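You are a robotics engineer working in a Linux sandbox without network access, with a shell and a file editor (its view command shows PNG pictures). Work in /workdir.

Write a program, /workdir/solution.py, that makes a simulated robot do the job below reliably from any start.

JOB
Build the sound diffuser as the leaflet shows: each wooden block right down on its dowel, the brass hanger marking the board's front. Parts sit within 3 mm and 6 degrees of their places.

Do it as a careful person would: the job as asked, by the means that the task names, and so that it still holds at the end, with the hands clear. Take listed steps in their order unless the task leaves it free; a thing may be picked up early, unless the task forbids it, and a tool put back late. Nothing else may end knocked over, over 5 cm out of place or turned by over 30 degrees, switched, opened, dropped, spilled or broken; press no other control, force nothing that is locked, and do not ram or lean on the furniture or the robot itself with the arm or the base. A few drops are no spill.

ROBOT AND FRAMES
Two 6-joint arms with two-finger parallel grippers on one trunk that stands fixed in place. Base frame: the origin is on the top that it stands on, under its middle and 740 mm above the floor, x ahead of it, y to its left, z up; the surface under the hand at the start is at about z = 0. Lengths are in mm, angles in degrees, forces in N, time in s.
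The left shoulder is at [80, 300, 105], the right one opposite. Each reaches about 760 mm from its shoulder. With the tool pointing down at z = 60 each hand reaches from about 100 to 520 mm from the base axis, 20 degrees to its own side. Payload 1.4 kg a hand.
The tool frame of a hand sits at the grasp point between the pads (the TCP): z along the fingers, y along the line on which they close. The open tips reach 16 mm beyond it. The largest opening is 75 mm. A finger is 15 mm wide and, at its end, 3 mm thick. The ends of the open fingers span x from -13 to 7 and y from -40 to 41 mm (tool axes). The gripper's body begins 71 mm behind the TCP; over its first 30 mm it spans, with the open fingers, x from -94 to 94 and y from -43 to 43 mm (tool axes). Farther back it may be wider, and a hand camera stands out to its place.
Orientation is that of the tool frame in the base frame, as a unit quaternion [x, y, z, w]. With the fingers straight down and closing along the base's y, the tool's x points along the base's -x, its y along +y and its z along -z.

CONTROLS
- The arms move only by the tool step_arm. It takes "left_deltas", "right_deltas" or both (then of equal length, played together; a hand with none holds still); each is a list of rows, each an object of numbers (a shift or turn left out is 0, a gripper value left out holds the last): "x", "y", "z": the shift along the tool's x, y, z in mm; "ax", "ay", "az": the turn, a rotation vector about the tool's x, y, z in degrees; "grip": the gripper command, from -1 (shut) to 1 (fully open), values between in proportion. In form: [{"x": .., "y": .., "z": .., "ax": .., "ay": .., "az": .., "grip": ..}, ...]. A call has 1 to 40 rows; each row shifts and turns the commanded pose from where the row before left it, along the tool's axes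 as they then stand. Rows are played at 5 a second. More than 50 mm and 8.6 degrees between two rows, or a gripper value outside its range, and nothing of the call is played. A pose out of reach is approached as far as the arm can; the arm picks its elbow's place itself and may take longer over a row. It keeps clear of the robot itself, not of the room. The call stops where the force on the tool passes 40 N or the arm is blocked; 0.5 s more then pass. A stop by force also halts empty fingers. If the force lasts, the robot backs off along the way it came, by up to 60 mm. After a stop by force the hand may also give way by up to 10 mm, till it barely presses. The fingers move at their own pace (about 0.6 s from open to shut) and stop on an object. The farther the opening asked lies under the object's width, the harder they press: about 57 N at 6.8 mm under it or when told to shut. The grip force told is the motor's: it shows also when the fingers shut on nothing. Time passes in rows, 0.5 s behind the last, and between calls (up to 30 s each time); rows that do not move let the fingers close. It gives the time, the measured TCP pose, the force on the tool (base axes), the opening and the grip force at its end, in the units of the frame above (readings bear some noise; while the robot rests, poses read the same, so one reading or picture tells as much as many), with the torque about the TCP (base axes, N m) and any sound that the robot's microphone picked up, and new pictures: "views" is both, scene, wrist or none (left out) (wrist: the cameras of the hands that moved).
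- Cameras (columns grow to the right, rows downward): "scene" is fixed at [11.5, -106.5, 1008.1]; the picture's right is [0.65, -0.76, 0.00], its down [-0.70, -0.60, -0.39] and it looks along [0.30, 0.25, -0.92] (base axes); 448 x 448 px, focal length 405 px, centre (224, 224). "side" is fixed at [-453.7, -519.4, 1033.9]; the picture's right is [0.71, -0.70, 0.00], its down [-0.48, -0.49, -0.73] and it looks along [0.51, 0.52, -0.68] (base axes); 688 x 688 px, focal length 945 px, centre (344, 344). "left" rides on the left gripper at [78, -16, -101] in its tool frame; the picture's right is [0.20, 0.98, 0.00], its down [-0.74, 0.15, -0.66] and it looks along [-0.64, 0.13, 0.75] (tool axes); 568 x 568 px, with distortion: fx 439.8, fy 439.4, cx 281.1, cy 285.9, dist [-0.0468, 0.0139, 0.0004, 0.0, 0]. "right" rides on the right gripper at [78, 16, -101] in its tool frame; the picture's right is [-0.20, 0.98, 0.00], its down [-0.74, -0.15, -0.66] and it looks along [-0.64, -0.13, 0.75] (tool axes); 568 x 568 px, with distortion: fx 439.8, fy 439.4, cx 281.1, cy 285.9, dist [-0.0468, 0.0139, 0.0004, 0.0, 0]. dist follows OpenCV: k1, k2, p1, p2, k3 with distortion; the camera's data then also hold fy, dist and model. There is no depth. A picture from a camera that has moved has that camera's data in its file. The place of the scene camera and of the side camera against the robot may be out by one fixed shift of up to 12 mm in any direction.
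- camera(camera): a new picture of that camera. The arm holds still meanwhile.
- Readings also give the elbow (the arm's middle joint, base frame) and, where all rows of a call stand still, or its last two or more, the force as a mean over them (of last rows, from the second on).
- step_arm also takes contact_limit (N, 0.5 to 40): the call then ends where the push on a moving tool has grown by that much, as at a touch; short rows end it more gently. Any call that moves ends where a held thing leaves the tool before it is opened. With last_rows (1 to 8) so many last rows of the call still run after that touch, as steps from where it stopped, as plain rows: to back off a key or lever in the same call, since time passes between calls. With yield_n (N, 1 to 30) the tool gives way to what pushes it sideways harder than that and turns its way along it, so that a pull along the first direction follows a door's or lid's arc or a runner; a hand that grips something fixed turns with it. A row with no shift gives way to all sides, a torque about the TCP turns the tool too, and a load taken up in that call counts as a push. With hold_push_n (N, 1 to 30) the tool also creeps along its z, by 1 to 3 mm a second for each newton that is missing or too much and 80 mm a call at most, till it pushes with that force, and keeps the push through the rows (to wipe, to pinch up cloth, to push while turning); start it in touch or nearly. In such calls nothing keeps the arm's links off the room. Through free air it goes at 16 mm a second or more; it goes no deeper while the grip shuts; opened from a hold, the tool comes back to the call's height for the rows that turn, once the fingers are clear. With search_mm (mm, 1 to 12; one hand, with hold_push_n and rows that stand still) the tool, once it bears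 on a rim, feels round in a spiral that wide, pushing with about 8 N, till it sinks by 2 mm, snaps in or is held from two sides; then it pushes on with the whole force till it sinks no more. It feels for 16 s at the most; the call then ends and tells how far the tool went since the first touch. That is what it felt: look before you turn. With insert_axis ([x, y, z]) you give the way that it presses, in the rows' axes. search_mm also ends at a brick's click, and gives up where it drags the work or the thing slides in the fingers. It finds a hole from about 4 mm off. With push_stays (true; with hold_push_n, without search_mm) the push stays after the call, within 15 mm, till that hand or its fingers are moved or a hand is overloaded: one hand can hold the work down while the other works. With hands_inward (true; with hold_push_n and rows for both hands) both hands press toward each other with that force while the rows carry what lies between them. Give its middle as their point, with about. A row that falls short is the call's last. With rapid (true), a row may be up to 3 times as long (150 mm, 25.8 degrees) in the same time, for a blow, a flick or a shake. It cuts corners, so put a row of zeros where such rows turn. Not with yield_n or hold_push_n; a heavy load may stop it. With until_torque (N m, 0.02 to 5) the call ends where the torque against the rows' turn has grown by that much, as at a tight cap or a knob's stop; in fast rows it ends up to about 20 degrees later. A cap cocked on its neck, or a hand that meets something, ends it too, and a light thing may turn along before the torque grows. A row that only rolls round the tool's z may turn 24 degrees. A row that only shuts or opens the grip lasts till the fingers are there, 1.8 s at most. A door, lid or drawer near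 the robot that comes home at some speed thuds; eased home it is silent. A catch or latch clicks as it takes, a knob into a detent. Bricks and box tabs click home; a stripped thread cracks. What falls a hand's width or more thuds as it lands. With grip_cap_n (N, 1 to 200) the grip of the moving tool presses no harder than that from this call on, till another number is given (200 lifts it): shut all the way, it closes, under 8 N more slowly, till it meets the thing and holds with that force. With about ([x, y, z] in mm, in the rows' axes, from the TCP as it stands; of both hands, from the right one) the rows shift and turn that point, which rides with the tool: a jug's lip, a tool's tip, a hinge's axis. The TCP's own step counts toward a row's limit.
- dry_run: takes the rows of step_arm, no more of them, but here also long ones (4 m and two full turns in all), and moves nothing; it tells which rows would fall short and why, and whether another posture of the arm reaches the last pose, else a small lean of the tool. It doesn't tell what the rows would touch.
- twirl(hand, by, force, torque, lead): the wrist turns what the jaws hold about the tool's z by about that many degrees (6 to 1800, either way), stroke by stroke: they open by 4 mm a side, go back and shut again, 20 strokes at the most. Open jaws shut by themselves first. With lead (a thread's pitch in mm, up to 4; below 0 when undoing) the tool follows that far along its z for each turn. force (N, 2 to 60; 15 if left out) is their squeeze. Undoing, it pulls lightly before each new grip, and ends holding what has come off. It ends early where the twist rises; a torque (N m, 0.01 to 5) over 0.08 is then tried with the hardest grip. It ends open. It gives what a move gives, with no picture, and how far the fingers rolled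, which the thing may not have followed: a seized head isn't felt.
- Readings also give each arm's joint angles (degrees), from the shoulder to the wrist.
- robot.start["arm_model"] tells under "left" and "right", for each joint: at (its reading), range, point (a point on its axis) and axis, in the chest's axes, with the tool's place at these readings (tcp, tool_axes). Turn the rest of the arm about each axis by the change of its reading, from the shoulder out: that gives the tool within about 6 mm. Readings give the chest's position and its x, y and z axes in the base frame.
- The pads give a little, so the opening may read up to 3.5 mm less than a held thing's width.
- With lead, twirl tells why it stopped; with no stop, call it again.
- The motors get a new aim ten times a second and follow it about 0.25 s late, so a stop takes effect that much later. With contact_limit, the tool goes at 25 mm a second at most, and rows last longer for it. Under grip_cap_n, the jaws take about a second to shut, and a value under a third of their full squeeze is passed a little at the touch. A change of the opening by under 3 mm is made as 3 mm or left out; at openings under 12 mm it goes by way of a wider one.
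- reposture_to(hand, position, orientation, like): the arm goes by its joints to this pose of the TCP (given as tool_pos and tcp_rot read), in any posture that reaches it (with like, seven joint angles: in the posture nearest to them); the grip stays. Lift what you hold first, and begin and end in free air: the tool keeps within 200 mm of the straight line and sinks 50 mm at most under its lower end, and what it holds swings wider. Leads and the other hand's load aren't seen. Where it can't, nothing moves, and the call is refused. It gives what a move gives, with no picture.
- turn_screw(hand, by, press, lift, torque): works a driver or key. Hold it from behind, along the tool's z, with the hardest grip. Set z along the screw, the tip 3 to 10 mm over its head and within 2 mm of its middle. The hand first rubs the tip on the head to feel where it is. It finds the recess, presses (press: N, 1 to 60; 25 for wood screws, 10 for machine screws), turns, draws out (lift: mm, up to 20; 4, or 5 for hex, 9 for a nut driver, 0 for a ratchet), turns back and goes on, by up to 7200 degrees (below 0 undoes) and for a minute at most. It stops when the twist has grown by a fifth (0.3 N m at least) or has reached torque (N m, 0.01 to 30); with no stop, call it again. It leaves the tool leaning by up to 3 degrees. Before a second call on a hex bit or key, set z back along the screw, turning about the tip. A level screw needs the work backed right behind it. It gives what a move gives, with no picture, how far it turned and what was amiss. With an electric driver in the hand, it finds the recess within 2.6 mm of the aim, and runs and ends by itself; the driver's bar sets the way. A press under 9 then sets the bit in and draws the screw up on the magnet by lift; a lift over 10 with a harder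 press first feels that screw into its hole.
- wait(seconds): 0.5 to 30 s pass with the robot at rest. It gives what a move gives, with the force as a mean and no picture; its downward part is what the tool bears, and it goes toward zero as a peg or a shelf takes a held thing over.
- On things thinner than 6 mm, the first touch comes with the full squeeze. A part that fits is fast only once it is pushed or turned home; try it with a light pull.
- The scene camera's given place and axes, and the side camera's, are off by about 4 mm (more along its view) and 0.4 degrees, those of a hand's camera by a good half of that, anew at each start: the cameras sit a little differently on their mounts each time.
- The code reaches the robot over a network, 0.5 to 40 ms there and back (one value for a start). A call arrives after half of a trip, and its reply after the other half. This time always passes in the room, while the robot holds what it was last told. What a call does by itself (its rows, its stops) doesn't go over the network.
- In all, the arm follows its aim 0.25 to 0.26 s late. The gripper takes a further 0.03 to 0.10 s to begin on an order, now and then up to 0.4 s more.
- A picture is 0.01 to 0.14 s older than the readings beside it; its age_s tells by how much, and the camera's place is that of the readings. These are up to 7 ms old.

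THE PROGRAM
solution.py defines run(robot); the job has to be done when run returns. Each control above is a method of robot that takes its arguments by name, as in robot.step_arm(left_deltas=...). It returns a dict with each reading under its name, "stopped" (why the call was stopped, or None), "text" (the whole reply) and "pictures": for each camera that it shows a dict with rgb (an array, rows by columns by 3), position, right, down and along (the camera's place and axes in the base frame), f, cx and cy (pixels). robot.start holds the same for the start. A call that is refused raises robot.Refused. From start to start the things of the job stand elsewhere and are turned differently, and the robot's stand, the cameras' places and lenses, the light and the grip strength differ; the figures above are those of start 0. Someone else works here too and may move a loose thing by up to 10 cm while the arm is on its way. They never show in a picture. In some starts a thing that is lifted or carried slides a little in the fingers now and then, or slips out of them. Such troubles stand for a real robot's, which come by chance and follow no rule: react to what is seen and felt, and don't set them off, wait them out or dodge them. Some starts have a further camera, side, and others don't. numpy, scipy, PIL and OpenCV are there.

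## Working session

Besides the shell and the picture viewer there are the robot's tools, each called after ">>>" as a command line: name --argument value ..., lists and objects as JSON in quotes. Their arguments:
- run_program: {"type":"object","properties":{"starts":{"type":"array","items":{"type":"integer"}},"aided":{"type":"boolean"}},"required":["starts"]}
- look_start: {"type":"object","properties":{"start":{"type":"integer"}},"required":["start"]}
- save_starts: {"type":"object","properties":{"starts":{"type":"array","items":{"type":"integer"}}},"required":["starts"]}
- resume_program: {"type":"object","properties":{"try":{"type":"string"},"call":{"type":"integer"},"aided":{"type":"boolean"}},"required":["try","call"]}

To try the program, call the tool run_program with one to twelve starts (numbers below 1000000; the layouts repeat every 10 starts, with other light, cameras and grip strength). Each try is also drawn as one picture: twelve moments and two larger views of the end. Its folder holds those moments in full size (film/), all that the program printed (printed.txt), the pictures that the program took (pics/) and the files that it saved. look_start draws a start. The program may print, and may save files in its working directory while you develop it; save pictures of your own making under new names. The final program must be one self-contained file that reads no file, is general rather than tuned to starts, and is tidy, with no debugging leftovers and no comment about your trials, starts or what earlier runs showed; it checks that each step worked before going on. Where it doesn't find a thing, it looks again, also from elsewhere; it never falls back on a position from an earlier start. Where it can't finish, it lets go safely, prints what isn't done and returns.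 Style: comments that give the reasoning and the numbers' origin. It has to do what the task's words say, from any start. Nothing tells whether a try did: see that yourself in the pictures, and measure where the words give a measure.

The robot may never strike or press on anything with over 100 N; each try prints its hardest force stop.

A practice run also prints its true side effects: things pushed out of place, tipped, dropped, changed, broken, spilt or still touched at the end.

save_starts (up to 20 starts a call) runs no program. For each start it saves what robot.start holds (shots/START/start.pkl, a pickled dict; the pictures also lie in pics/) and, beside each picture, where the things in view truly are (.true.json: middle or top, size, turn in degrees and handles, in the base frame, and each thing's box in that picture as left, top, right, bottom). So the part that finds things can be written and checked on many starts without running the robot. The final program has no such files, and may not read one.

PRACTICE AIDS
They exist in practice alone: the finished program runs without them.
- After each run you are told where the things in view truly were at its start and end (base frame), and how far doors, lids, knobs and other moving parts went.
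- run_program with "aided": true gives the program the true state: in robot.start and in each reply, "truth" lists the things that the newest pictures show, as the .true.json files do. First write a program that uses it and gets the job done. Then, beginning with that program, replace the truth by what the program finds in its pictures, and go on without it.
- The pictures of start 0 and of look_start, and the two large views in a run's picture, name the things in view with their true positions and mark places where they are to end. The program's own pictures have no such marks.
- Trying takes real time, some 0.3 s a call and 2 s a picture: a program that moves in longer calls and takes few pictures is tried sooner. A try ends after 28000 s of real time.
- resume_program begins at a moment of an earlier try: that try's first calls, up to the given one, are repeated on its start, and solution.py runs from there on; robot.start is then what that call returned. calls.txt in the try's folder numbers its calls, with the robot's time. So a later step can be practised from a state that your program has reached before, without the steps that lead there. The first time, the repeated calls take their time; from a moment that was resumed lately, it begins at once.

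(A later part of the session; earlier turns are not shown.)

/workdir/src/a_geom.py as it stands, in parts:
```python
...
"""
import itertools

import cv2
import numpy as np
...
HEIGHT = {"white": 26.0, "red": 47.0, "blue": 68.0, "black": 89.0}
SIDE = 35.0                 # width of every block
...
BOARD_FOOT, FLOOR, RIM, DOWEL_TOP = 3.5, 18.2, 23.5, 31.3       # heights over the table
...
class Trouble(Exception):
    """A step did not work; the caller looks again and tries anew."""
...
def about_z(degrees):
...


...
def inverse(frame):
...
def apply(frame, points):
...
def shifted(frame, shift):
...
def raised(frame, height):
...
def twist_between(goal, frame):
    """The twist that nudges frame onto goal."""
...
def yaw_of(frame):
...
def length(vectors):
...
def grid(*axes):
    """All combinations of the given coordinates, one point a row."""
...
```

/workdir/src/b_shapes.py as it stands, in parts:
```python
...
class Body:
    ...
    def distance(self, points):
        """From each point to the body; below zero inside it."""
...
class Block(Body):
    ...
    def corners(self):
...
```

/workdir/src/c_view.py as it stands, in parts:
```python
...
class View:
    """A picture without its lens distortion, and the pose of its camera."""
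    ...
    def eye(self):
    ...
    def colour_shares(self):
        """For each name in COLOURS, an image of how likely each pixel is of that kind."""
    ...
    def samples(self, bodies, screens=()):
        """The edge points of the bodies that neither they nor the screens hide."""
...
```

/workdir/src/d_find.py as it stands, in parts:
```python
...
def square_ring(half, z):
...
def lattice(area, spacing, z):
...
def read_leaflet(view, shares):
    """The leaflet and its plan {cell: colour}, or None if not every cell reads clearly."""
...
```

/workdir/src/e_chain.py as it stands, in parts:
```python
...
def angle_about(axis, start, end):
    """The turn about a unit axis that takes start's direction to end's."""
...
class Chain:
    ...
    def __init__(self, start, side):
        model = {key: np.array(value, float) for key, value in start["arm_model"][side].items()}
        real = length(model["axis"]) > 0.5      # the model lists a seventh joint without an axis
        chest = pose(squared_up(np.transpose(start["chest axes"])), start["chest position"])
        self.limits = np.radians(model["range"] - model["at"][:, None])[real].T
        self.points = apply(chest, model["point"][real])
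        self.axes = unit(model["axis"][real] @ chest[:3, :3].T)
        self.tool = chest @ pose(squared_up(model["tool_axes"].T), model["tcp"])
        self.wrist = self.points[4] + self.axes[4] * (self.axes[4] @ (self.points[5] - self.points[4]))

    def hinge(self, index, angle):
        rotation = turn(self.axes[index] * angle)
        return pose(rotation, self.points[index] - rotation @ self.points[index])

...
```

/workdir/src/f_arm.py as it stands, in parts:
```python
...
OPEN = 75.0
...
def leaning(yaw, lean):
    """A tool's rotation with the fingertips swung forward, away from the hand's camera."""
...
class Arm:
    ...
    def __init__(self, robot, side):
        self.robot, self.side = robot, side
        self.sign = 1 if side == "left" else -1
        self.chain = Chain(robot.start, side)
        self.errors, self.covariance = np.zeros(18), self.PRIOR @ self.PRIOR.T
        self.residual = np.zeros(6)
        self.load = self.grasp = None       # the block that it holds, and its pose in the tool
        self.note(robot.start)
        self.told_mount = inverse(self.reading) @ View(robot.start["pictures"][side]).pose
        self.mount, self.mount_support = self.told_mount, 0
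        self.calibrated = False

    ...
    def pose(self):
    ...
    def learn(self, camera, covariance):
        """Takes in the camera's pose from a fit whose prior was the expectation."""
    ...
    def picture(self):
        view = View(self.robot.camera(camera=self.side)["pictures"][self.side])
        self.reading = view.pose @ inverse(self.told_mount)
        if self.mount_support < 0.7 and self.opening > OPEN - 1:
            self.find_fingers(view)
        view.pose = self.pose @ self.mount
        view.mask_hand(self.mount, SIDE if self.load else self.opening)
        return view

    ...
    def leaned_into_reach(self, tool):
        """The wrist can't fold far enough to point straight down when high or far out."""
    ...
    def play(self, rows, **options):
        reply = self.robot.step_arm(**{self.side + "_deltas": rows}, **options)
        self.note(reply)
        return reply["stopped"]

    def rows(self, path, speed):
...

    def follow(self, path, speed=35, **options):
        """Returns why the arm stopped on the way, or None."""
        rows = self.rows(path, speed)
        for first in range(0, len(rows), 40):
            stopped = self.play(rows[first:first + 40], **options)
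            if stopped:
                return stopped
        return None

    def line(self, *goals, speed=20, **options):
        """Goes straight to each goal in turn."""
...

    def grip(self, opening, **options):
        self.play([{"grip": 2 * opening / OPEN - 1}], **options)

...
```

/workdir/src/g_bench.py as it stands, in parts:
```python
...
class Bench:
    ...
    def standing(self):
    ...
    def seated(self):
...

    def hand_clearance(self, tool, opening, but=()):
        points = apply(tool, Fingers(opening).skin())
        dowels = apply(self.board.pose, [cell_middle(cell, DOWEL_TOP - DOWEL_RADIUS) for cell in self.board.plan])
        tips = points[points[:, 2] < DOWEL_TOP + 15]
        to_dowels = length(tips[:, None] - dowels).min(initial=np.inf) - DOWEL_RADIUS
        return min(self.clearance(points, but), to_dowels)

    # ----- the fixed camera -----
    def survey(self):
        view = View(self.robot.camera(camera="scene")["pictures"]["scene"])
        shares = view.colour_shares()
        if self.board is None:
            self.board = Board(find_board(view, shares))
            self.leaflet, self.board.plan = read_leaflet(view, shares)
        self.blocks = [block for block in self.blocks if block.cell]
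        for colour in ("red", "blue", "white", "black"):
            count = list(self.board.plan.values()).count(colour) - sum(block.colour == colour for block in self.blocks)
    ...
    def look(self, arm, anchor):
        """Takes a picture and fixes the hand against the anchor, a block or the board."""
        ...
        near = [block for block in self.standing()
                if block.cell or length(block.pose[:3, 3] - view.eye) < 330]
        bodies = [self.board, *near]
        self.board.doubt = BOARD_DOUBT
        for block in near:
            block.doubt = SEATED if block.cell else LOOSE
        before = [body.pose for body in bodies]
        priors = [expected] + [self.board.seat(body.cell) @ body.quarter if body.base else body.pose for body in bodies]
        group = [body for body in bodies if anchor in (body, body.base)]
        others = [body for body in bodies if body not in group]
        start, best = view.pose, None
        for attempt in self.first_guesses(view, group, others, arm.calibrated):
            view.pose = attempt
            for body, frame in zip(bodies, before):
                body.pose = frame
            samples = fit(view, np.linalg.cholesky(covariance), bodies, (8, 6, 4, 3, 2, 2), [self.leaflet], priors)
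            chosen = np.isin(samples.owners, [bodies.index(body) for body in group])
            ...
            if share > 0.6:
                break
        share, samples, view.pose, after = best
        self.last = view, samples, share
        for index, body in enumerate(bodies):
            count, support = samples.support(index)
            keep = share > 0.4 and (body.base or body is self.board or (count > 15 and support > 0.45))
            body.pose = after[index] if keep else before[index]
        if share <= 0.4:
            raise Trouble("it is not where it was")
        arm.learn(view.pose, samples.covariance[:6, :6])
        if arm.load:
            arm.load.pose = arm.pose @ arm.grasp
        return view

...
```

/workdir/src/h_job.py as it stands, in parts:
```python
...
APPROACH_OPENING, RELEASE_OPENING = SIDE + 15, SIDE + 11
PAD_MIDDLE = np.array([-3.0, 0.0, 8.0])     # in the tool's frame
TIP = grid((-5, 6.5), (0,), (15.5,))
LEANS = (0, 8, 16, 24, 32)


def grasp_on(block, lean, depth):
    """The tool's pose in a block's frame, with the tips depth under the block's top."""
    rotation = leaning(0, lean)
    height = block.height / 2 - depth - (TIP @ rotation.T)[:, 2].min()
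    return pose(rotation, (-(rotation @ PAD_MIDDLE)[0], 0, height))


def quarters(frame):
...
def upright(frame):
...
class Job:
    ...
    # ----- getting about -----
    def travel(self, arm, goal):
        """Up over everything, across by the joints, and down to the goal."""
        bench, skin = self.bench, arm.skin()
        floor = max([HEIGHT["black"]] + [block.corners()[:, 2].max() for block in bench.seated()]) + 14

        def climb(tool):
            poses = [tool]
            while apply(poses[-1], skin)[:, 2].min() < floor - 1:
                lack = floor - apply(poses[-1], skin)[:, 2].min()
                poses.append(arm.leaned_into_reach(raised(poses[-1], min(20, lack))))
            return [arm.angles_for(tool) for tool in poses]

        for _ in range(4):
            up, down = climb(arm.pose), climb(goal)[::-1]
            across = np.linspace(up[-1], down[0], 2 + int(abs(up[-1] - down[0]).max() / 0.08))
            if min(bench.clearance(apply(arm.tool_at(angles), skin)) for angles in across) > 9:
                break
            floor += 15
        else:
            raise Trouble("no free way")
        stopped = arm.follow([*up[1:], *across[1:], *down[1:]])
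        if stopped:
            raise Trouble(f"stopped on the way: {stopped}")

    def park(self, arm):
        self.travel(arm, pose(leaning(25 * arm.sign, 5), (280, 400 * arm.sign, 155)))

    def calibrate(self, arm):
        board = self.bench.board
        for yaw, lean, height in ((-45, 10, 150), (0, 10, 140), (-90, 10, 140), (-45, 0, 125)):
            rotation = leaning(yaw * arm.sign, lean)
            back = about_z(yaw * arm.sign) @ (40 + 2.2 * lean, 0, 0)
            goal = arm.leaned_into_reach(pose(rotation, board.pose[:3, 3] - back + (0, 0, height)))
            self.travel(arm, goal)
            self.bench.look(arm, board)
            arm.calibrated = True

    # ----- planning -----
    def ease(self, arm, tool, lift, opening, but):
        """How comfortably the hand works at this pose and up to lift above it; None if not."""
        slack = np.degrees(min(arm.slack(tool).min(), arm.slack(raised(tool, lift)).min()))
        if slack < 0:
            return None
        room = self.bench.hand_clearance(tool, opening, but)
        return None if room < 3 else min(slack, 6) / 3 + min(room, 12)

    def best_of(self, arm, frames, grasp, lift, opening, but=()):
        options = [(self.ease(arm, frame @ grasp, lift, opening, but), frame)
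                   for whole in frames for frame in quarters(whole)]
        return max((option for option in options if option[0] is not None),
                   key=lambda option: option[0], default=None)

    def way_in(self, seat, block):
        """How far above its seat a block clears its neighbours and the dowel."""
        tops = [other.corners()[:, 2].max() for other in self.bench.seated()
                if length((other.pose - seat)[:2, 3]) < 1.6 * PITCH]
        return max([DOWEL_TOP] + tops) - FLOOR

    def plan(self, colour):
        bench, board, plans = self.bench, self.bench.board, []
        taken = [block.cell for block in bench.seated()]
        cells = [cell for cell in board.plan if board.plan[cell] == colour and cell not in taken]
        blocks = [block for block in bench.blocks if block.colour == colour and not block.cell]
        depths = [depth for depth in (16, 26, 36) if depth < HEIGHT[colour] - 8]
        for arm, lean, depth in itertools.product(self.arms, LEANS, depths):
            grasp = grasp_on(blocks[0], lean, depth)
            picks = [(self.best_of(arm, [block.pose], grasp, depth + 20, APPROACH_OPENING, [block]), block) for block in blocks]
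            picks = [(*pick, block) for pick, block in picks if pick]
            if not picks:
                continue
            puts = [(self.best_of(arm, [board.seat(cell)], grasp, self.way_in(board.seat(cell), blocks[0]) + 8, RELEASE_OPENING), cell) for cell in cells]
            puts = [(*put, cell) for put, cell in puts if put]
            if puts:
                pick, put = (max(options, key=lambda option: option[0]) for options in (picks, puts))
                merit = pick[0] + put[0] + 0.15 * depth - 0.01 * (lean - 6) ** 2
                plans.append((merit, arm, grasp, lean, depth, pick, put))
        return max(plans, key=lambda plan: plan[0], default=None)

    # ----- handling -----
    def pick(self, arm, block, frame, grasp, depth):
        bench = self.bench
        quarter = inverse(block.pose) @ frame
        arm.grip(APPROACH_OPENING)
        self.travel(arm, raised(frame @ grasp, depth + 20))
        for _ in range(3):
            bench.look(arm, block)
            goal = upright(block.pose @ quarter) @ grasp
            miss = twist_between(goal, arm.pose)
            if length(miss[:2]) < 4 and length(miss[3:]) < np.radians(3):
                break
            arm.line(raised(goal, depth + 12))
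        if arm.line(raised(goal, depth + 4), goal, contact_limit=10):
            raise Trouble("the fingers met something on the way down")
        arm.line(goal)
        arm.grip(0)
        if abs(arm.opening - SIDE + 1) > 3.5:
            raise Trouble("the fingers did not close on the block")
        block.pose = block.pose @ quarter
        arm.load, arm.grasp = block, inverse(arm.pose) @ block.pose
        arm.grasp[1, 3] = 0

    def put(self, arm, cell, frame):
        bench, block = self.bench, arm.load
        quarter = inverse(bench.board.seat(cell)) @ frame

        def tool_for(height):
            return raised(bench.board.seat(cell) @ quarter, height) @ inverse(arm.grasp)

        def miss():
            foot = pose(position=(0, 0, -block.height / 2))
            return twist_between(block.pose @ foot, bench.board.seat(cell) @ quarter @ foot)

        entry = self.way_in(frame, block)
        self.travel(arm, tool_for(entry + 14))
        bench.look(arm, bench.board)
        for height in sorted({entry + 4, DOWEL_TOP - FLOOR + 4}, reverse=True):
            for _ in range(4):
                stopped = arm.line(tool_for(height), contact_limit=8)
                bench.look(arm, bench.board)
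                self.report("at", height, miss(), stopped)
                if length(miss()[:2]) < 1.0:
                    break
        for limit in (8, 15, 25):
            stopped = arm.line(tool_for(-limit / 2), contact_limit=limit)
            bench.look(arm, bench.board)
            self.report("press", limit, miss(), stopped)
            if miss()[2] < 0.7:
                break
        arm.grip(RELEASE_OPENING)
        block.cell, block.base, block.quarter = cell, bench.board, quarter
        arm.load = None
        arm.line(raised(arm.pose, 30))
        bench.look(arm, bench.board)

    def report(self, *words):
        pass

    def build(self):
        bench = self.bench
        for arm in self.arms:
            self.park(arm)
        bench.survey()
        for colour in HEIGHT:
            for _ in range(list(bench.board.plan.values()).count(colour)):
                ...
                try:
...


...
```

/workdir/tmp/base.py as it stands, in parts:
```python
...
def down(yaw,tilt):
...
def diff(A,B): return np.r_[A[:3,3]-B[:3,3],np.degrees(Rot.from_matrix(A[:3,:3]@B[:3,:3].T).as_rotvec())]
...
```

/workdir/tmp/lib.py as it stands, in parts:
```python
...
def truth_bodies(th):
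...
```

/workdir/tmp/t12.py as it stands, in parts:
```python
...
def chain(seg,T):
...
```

```bash
cd /workdir; python3 - <<'E'
s=open('src/f_arm.py').read()
s=s.replace("        self.reading = view.pose @ inverse(self.told_mount)\n","")
open('src/f_arm.py','w').write(s)
s=open('src/e_chain.py').read()
s=s.replace('''self.points[5] - self.points[4]))
''','''self.points[5] - self.points[4]))
        # A nearly straight elbow follows its command badly, so keep it bent by 25 degrees.
        upper, fore = np.diff(self.points[1:4], axis=0)
        self.limits[0, 2] = np.radians(25) - angle_about(self.axes[2], upper, fore)
''')
open('src/e_chain.py','w').write(s)
s=open('src/h_job.py').read()
a=s.index('    # ----- planning -----')
s=s[:a]+'''    # ----- planning -----
    def ease(self, arm, tool, lift, opening, but):
        """How comfortably the hand works at this pose and up to lift above it; None if not."""
        slack = np.degrees(arm.slack(raised(tool, lift)).min())
        slack = min(slack, np.degrees(arm.slack(tool).min())) if slack > 0 else slack
        room = self.bench.hand_clearance(tool, opening, but) if slack > 0 else 0
        return min(slack, 8) / 3 + min(room, 12) if room > 3 else None

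    def best_stop(self, arm, grasp, stops):
        """The stop, turned by the quarter that suits this grasp best; None if none does."""
        options = []
        for stop in stops:
            for frame in quarters(stop.frame):
                ease = self.ease(arm, frame @ grasp, stop.lift, stop.opening, [stop.block])
                if ease is not None:
                    options.append(stop._replace(frame=frame, ease=ease))
        return max(options, key=lambda stop: stop.ease, default=None)

    def best_move(self, arms, sources, targets):
        """The easiest way to take a block from one of the sources to one of the targets."""
        moves, height = [], sources[0].block.height
        depths = [depth for depth in DEPTHS if depth < height - 8]
        for arm, lean, depth in itertools.product(arms, LEANS, depths):
            grasp = grasp_on(height, lean, depth)
            source = self.best_stop(arm, grasp, [stop._replace(lift=depth + HOVER) for stop in sources])
            target = source and self.best_stop(arm, grasp, targets)
            if target:
                merit = source.ease + target.ease + 0.15 * depth - 0.01 * (lean - 6) ** 2
                moves.append(Move(merit, arm, grasp, source._replace(lift=depth + HOVER), target))
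        return max(moves, key=lambda move: move.merit, default=None)

    def seats(self, colour):
        board, taken = self.bench.board, [block.cell for block in self.bench.seated()]
        return [Stop(board.seat(cell), self.levels(cell)[0] + 8, RELEASE_OPENING, None, cell)
                for cell in board.plan if board.plan[cell] == colour and cell not in taken]

    def plan(self, colour):
        """The next move toward seating a block of this colour."""
        bench, seats = self.bench, self.seats(colour)
        blocks = [block for block in bench.blocks if block.colour == colour and not block.cell]
        if not blocks:
            raise Trouble(f"no {colour} block is found")
        sources = [Stop(block.pose, 0, APPROACH_OPENING, block) for block in blocks]
        move = self.best_move(self.arms, sources, seats)
        if move:
            return move
        # No hand reaches both a block and its place: hand it over by way of the table.
        for spot in bench.free_spots()[:12]:
            frame = pose(position=spot + (0, 0, HEIGHT[colour] / 2))
            if self.best_move(self.arms, [Stop(frame, 0, APPROACH_OPENING, blocks[0])], seats):
                move = self.best_move(self.arms, sources, [Stop(frame, HOVER, RELEASE_OPENING)])
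                if move:
                    return move
        raise Trouble(f"no {colour} block can be taken to its place")

    # ----- handling -----
    def pick(self, arm, grasp, source):
        bench, block = self.bench, source.block
        block.pose = source.frame
        self.travel(arm, raised(block.pose @ grasp, source.lift), APPROACH_OPENING)
        for _ in range(3):
            bench.look(arm, block)
            goal = upright(block.pose) @ grasp
            miss = twist_between(goal, arm.pose)
            if length(miss[:2]) < 9 and length(miss[3:]) < np.radians(5):
                break
            arm.line(raised(goal, source.lift))
        arm.settle(raised(goal, source.lift - HOVER + 6), 2.5)
        if arm.line(goal, contact_limit=TOUCH) or not arm.settle(goal, 1.5, 4):
            raise Trouble("the fingers met something on the way down")
        arm.grip(0)
        if abs(arm.opening - SIDE + 1) > 3:
            raise Trouble("the fingers did not close on the block")
        arm.load, arm.grasp = block, inverse(arm.pose) @ block.pose
        arm.grasp[1, 3] = 0

    def release(self, arm):
        arm.grip(RELEASE_OPENING)
        block, arm.load = arm.load, None
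        block.pose = arm.pose @ arm.grasp
        tips = apply(arm.pose, TIP)[:, 2].min()
        arm.line(raised(arm.pose, block.corners()[:, 2].max() + 12 - tips))
        return block

    def set_down(self, arm, frame):
        self.travel(arm, raised(frame, HOVER) @ inverse(arm.grasp))
        self.bench.look(arm, None)
        arm.settle(raised(frame, 5) @ inverse(arm.grasp), 3)
        arm.line(raised(frame, -4) @ inverse(arm.grasp), speed=10)
        self.bench.look(arm, self.release(arm))

    def neighbours(self, cell):
        return [block for block in self.bench.seated()
                if abs(np.subtract(block.cell, cell)).max() == 1]

    def levels(self, cell):
        """The heights over the floor at which a block going into this cell meets something."""
        return sorted({block.height for block in self.neighbours(cell)} | {DOWEL}, reverse=True)

    def berth(self, seat, block, cell, level):
        """The sideways shift that gives the neighbours' tops at this level the widest berth.

        It may bring the block against a taller neighbour, whose side then guides it.
        """
        shifts = grid(*[np.linspace(-3, 3, 13)] * 2, (0,)) @ seat[:3, :3].T
        outline = apply(seat, square_ring(SIDE / 2, -block.height / 2 + level - 3))
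        merit = -0.25 * length(shifts)
        for other in self.neighbours(cell):
            gap = other.distance(shifts[:, None] + outline).min(1)
            if other.height > level:
                merit += 3 * np.minimum(gap - 0.2, 0)
            elif other.height == level:
                merit += np.minimum(gap, 3.5)
        return shifts[merit.argmax()] * (level > DOWEL)

    def seat(self, arm, cell, frame):
        bench, block, board = self.bench, arm.load, self.bench.board
        quarter = inverse(board.seat(cell)) @ frame
        to_foot = pose(position=(0, 0, -block.height / 2))

        def tool_for(height, shift=0):
            return raised(shifted(board.seat(cell) @ quarter, shift), height) @ inverse(arm.grasp)

        def miss():
            return twist_between(arm.pose @ arm.grasp @ to_foot, board.seat(cell) @ quarter @ to_foot)

        levels = self.levels(cell)
        self.travel(arm, tool_for(levels[0] + 14, self.berth(frame, block, cell, levels[0])))
        bench.look(arm, board)
        seen_at = miss()[2]
        for level in levels:
            for attempt, nudge in enumerate(NUDGES):
                shift = self.berth(board.seat(cell), block, cell, level) + nudge
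                slop = 0.8 if level == DOWEL else 1.2
                arm.settle(tool_for(level + 5, shift), slop, 3, arm.grasp @ to_foot)
                if attempt or seen_at - level > 30:
                    bench.look(arm, board)
                    seen_at = miss()[2]
                    shift = self.berth(board.seat(cell), block, cell, level) + nudge
                    arm.settle(tool_for(level + 5, shift), slop, 3, arm.grasp @ to_foot)
                self.report("over", level, shift, miss())
                arm.line(tool_for(level - 8, shift), speed=8)
                self.report("in", level, miss())
                if miss()[2] < level - 3:
                    break
            else:
                raise Trouble("the block does not go in")
        for push in (4, 10, 16):
            arm.line(tool_for(-push), speed=8)
            self.report("press", push, miss(), arm.force)
            if miss()[2] < 0.8:
                break
        block.cell, block.base, block.quarter = cell, board, quarter
        self.release(arm)
        block.pose = board.seat(cell) @ quarter
        bench.look(arm, board)
        self.report("seated", [twist_between(inverse(board.seat(b.cell) @ b.quarter) @ b.pose, np.eye(4))[5] * 57.3 // 0.1 / 10 for b in bench.seated()])

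    def report(self, *words):
        pass

    def carry_out(self, move):
        arm = move.arm
        for other in self.arms:
            if other is not arm:
                self.park(other)
        if not arm.calibrated:
            self.calibrate(arm)
        self.pick(arm, move.grasp, move.source)
        if move.target.cell:
            self.seat(arm, move.target.cell, move.target.frame)
        else:
            self.set_down(arm, move.target.frame)

    def recover(self):
        for arm in self.arms:
            if arm.load and arm.opening > SIDE - 5:
                arm.line(arm.leaned_into_reach(raised(arm.pose, 30)))
                spot = self.bench.free_spots()[0]
                frame = pose(about_z(yaw_of(arm.pose @ arm.grasp)), spot + (0, 0, arm.load.height / 2))
                self.set_down(arm, frame)
            arm.load = None
            arm.grip(APPROACH_OPENING)
            self.park(arm)
        self.bench.survey()

    def build(self):
        bench = self.bench
        for arm in self.arms:
            self.park(arm)
        bench.survey()
        troubles = 0
        for colour in HEIGHT:
            while self.seats(colour) and troubles < 4:
                try:
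                    move = self.plan(colour)
                    self.report(colour, move.arm.side, round(move.merit, 1), move.grasp[:3, 3], move.source.frame[:2, 3], move.target.cell)
                    self.carry_out(move)
                except Trouble as trouble:
                    print("TROUBLE", trouble)
                    troubles += 1
                    self.recover()
        for arm in self.arms:
            self.park(arm)


def run(robot):
    Job(robot).build()
'''
s=s.replace('''LEANS = (0, 8, 16, 24, 32)


def grasp_on(block, lean, depth):''','''LEANS, DEPTHS = (0, 8, 16, 24, 32), (16, 26, 36)
HOVER = 20.0
TOUCH = 18.0
DOWEL = DOWEL_TOP - FLOOR
NUDGES = np.array([(0, 0, 0), (0, 0, 0), (1, 0, 0), (-1, 0, 0), (0, 1, 0), (0, -1, 0)])

Stop = namedtuple("Stop", "frame lift opening block cell ease", defaults=(None, None, 0))
Move = namedtuple("Move", "merit arm grasp source target")


def grasp_on(height, lean, depth):''').replace('''    height = block.height / 2 - depth - (TIP @ rotation.T)[:, 2].min()
    return pose(rotation, (-(rotation @ PAD_MIDDLE)[0], 0, height))''','''    z = height / 2 - depth - (TIP @ rotation.T)[:, 2].min()
    return pose(rotation, (-(rotation @ PAD_MIDDLE)[0], 0, z))''')
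s=s.replace("def travel(self, arm, goal):","def travel(self, arm, goal, opening=None):").replace("stopped = arm.follow([*up[1:], *across[1:], *down[1:]])","stopped = arm.follow([*up[1:], *across[1:], *down[1:]], opening=opening)\n        arm.parked = False")
s=s.replace('''        self.travel(arm, pose(leaning(25 * arm.sign, 5), (280, 400 * arm.sign, 155)))
''','''        if not arm.parked:
            self.travel(arm, pose(leaning(25 * arm.sign, 5), (280, 400 * arm.sign, 155)))
            arm.parked = True
''')
s=s.replace("((-45, 10, 150), (0, 10, 140), (-90, 10, 140), (-45, 0, 125))","((-45, 10, 150), (0, 10, 135), (-90, 5, 135))")
open('src/h_job.py','w').write(s)
s=open('src/a_geom.py').read()
s=s.replace("import itertools\n","import itertools\nfrom collections import namedtuple\n")
open('src/a_geom.py','w').write(s)
s=open('src/f_arm.py').read()
s=s.replace("self.calibrated = False","self.calibrated = self.parked = False")
s=s.replace('''    def follow(self, path, speed=35, **options):
        """Returns why the arm stopped on the way, or None."""
        rows = self.rows(path, speed)
''','''    def follow(self, path, speed=40, opening=None, **options):
        """Returns why the arm stopped on the way, or None."""
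        rows = self.rows(path, speed)
        if opening:
            rows[len(rows) // 2]["grip"] = 2 * opening / OPEN - 1
''')
s=s.replace('''        return reply["stopped"]
''','''        if self.load and self.opening < SIDE - 6:
            self.load = None
            raise Trouble("the block slipped out of the fingers")
        return reply["stopped"]
''')
s=s.replace('''    def grip(self''','''    def settle(self, goal, slop, tries=2, point=np.eye(4)):
        """Steps toward the goal till a point of the tool is within slop of its place.

        Friction leaves each step about 1 mm off sideways and 2 mm in height.
        """
        for attempt in range(tries + 1):
            miss = twist_between(goal @ point, self.pose @ point)
            if length(miss[:2]) < slop and abs(miss[2]) < slop + 1.2 and length(miss[3:]) < 0.025:
                return True
            if attempt < tries:
                self.line(goal)
        return length(miss[:3]) < slop + 2.5

    def grip(self''')
open('src/f_arm.py','w').write(s)
s=open('src/g_bench.py').read()
s=s.replace('''    # ----- the fixed camera -----
''','''    def free_spots(self):
        """Places where a block could be set down, the best for both arms first."""
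        spots = lattice(((150, -240), (460, 260)), 20, 0)
        room = np.min([body.distance(spots + (0, 0, 12)) for body in
                       [self.board, self.leaflet, *self.fixtures, *self.standing()]], axis=0)
        reach = np.max([length((spots - arm.chain.points[0])[:, :2]) for arm in self.arms], axis=0)
        merit, chosen = np.minimum(room, 75) - 0.4 * np.maximum(reach, 360), []
        for index in np.argsort(-merit):
            if room[index] > 45 and all(length(spots[index] - spot) > 35 for spot in chosen):
                chosen.append(spots[index])
        return chosen

    # ----- the fixed camera -----
''')
s=s.replace('''        group = [body for body in bodies if anchor in (body, body.base)]''','''        group = [body for body in bodies if anchor in (body, body.base)] if anchor else bodies''')
s=s.replace('''        if share <= 0.4:
            raise Trouble("it is not where it was")
        arm.learn(view.pose, samples.covariance[:6, :6])''','''        if share > 0.4:
            arm.learn(view.pose, samples.covariance[:6, :6])
        elif anchor:
            raise Trouble("it is not where it was")''')
open('src/g_bench.py','w').write(s)
E
cd tmp; cat > t14.py <<'E'
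from lib import *
class R: pass
for i in range(int(sys.argv[1]),int(sys.argv[2])):
    r=R();r.start=st=pickle.load(open(f'/workdir/shots/{i}/start.pkl','rb'));J=Job(r);b=J.bench
    B=truth_bodies(json.load(open(f'/workdir/shots/{i}/pics/000_scene.true.json'))['things'])
    v=View(st['pictures']['scene']);b.leaflet=read_leaflet(v,v.colour_shares())[0];b.board=B[0];b.blocks=B[1:]
    rng=np.random.default_rng(i)
    for a in J.arms: a.errors[:6]=np.radians(rng.normal(0,1,6)*[.7,.7,.7,1.5,1.5,1.5])
    out=[];t=time.time()
    for c in HEIGHT:
        while J.seats(c):
            try: m=J.plan(c)
            except Trouble as e:
                k=[x for x in b.blocks if x.colour==c and not x.cell]
                out.append('!!'+c+str([x.pose[:2,3].round() for x in k]))
                for x,s in zip(k,J.seats(c)): x.cell=s.cell;x.pose=s.frame
                break
            x=m.source.block;x.pose=m.target.frame;x.cell=m.target.cell
            out.append('%s%s%d/%d(%.0f,%.0f)%s'%(c[0] if c!='black' else 'k',m.arm.side[0].upper(),round(np.degrees(np.arcsin(m.grasp[0,2]))),m.source.lift-20,m.source.ease,m.target.ease,'' if x.cell else '>%s'%x.pose[:2,3]))
    print(i,len(B)-1,'%.0fs'%(time.time()-t),' '.join(out))
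E
export OMP_NUM_THREADS=1 OPENBLAS_NUM_THREADS=1; python3 t14.py 0 5 > o1 & python3 t14.py 5 10 > o2; wait; cat o1 o2
```

```text
0 14 15s wL8/16(13,10) wL0/16(11,9) wL0/16(8,7) wL16/16(6,9) rL8/26(15,14) rL8/16(15,14) rL16/16(15,15) bL8/26(15,15) bL8/16(15,14) bL8/36(15,5) bL16/16(15,7) kL24/26(15,14) kR8/36(14,15)>[150.   0.] kL16/16(15,14) kR16/36(14,15)>[150. -20.] kL16/16(15,14)
1 14 15s wL8/16(13,10) wL8/16(13,10) wL8/16(13,9) wL16/16(11,7) rR8/26(15,14) rL16/16(15,15) rL16/16(14,15) bL16/26(15,15) bL16/16(15,15) bL16/16(15,6) bL24/16(15,7) kR32/26(15,13) kL32/16(15,15) kR16/36(15,15)>[210.   0.] kL16/16(15,13)
2 14 15s wL8/16(13,10) wL8/16(13,10) wL8/16(12,9) wL8/16(10,6) rL8/26(15,14) rL16/16(15,15) rL16/16(14,15) bL16/26(15,15) bL16/16(15,15) bL16/16(15,6) bL24/16(15,7) kL24/26(14,13) kR8/36(15,15)>[210.   0.] kL16/16(15,12) kR16/36(15,15)>[210.  20.] kL24/16(15,15)
3 14 14s wL8/16(13,10) wL8/16(13,10) wL8/16(13,10) wL8/16(13,7) rL8/26(15,14) rL8/16(15,14) rR24/16(15,7) bL8/26(15,15) bL16/26(15,13) bL24/16(15,13) bL8/36(15,5) kL24/26(15,14) kL24/16(15,15) kR32/16(15,8)
4 14 16s wL8/16(13,10) wL8/16(13,10) wL8/16(13,9) wL8/16(13,7) rR8/26(15,14) rL8/16(15,14) rL16/16(14,15) bL8/26(15,15) bL16/16(15,15) bL8/36(15,5) bL16/16(15,6) kL24/26(15,14) kL32/16(11,15) kR8/36(15,15)>[210. -20.] kL16/16(15,14)
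5 14 14s wL8/16(13,10) wL8/16(13,10) wL8/16(13,9) wL24/16(6,7) rL8/26(15,14) rL8/16(14,14) rR32/16(15,15) bL8/26(15,14) bL16/16(15,15) bL24/16(15,7) bL24/16(15,5) kR24/26(15,14) kR32/26(15,10) kR16/36(15,15)>[210. -20.] kL24/16(15,15)
6 14 26s wR8/16(13,10) wL8/16(13,10) wL8/16(13,9) wL8/16(13,7) rR8/26(15,14) rR16/26(15,14) !!red[array([ 344., -160.])] bL8/26(15,15) bL16/26(15,14) bL24/16(15,13) bL16/16(15,8) kL24/36(15,13) kR24/26(15,14) kL32/16(15,15)
7 14 15s wL8/16(13,10) wL8/16(13,10) wL8/16(13,9) wR24/16(10,7) rR8/26(15,14) rL8/16(15,14) rL32/16(15,15) bL16/26(15,15) bL16/16(15,15) bL16/16(15,7) bL24/16(15,7) kL24/26(14,13) kR8/36(14,15)>[210.   0.] kL16/16(15,13) kR24/36(15,15)>[150.   0.] kL24/16(15,15)
8 14 18s wR8/16(13,10) wL8/16(13,10) wL16/16(13,9) !!white[array([371., 176.])] rR8/26(15,14) rR16/26(14,14) rR16/16(15,15) bL8/26(15,15) bL16/26(15,14) bL24/16(15,13) bL16/16(15,7) kR16/26(15,12) kR24/26(15,10) kR32/36(15,15)>[150. -40.] kL24/36(15,13)
9 14 15s wL8/16(13,10) wL8/16(13,10) wL8/16(13,9) wL8/16(13,7) rL8/26(15,14) rL8/16(15,14) rR32/16(15,7) bL8/26(15,15) bL16/16(15,15) bL16/16(15,7) bL24/16(15,7) kL24/26(13,13) kR8/36(15,15)>[190.   0.] kL16/16(15,13) kR24/36(15,15)>[190. -20.] kL24/16(15,15)
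```

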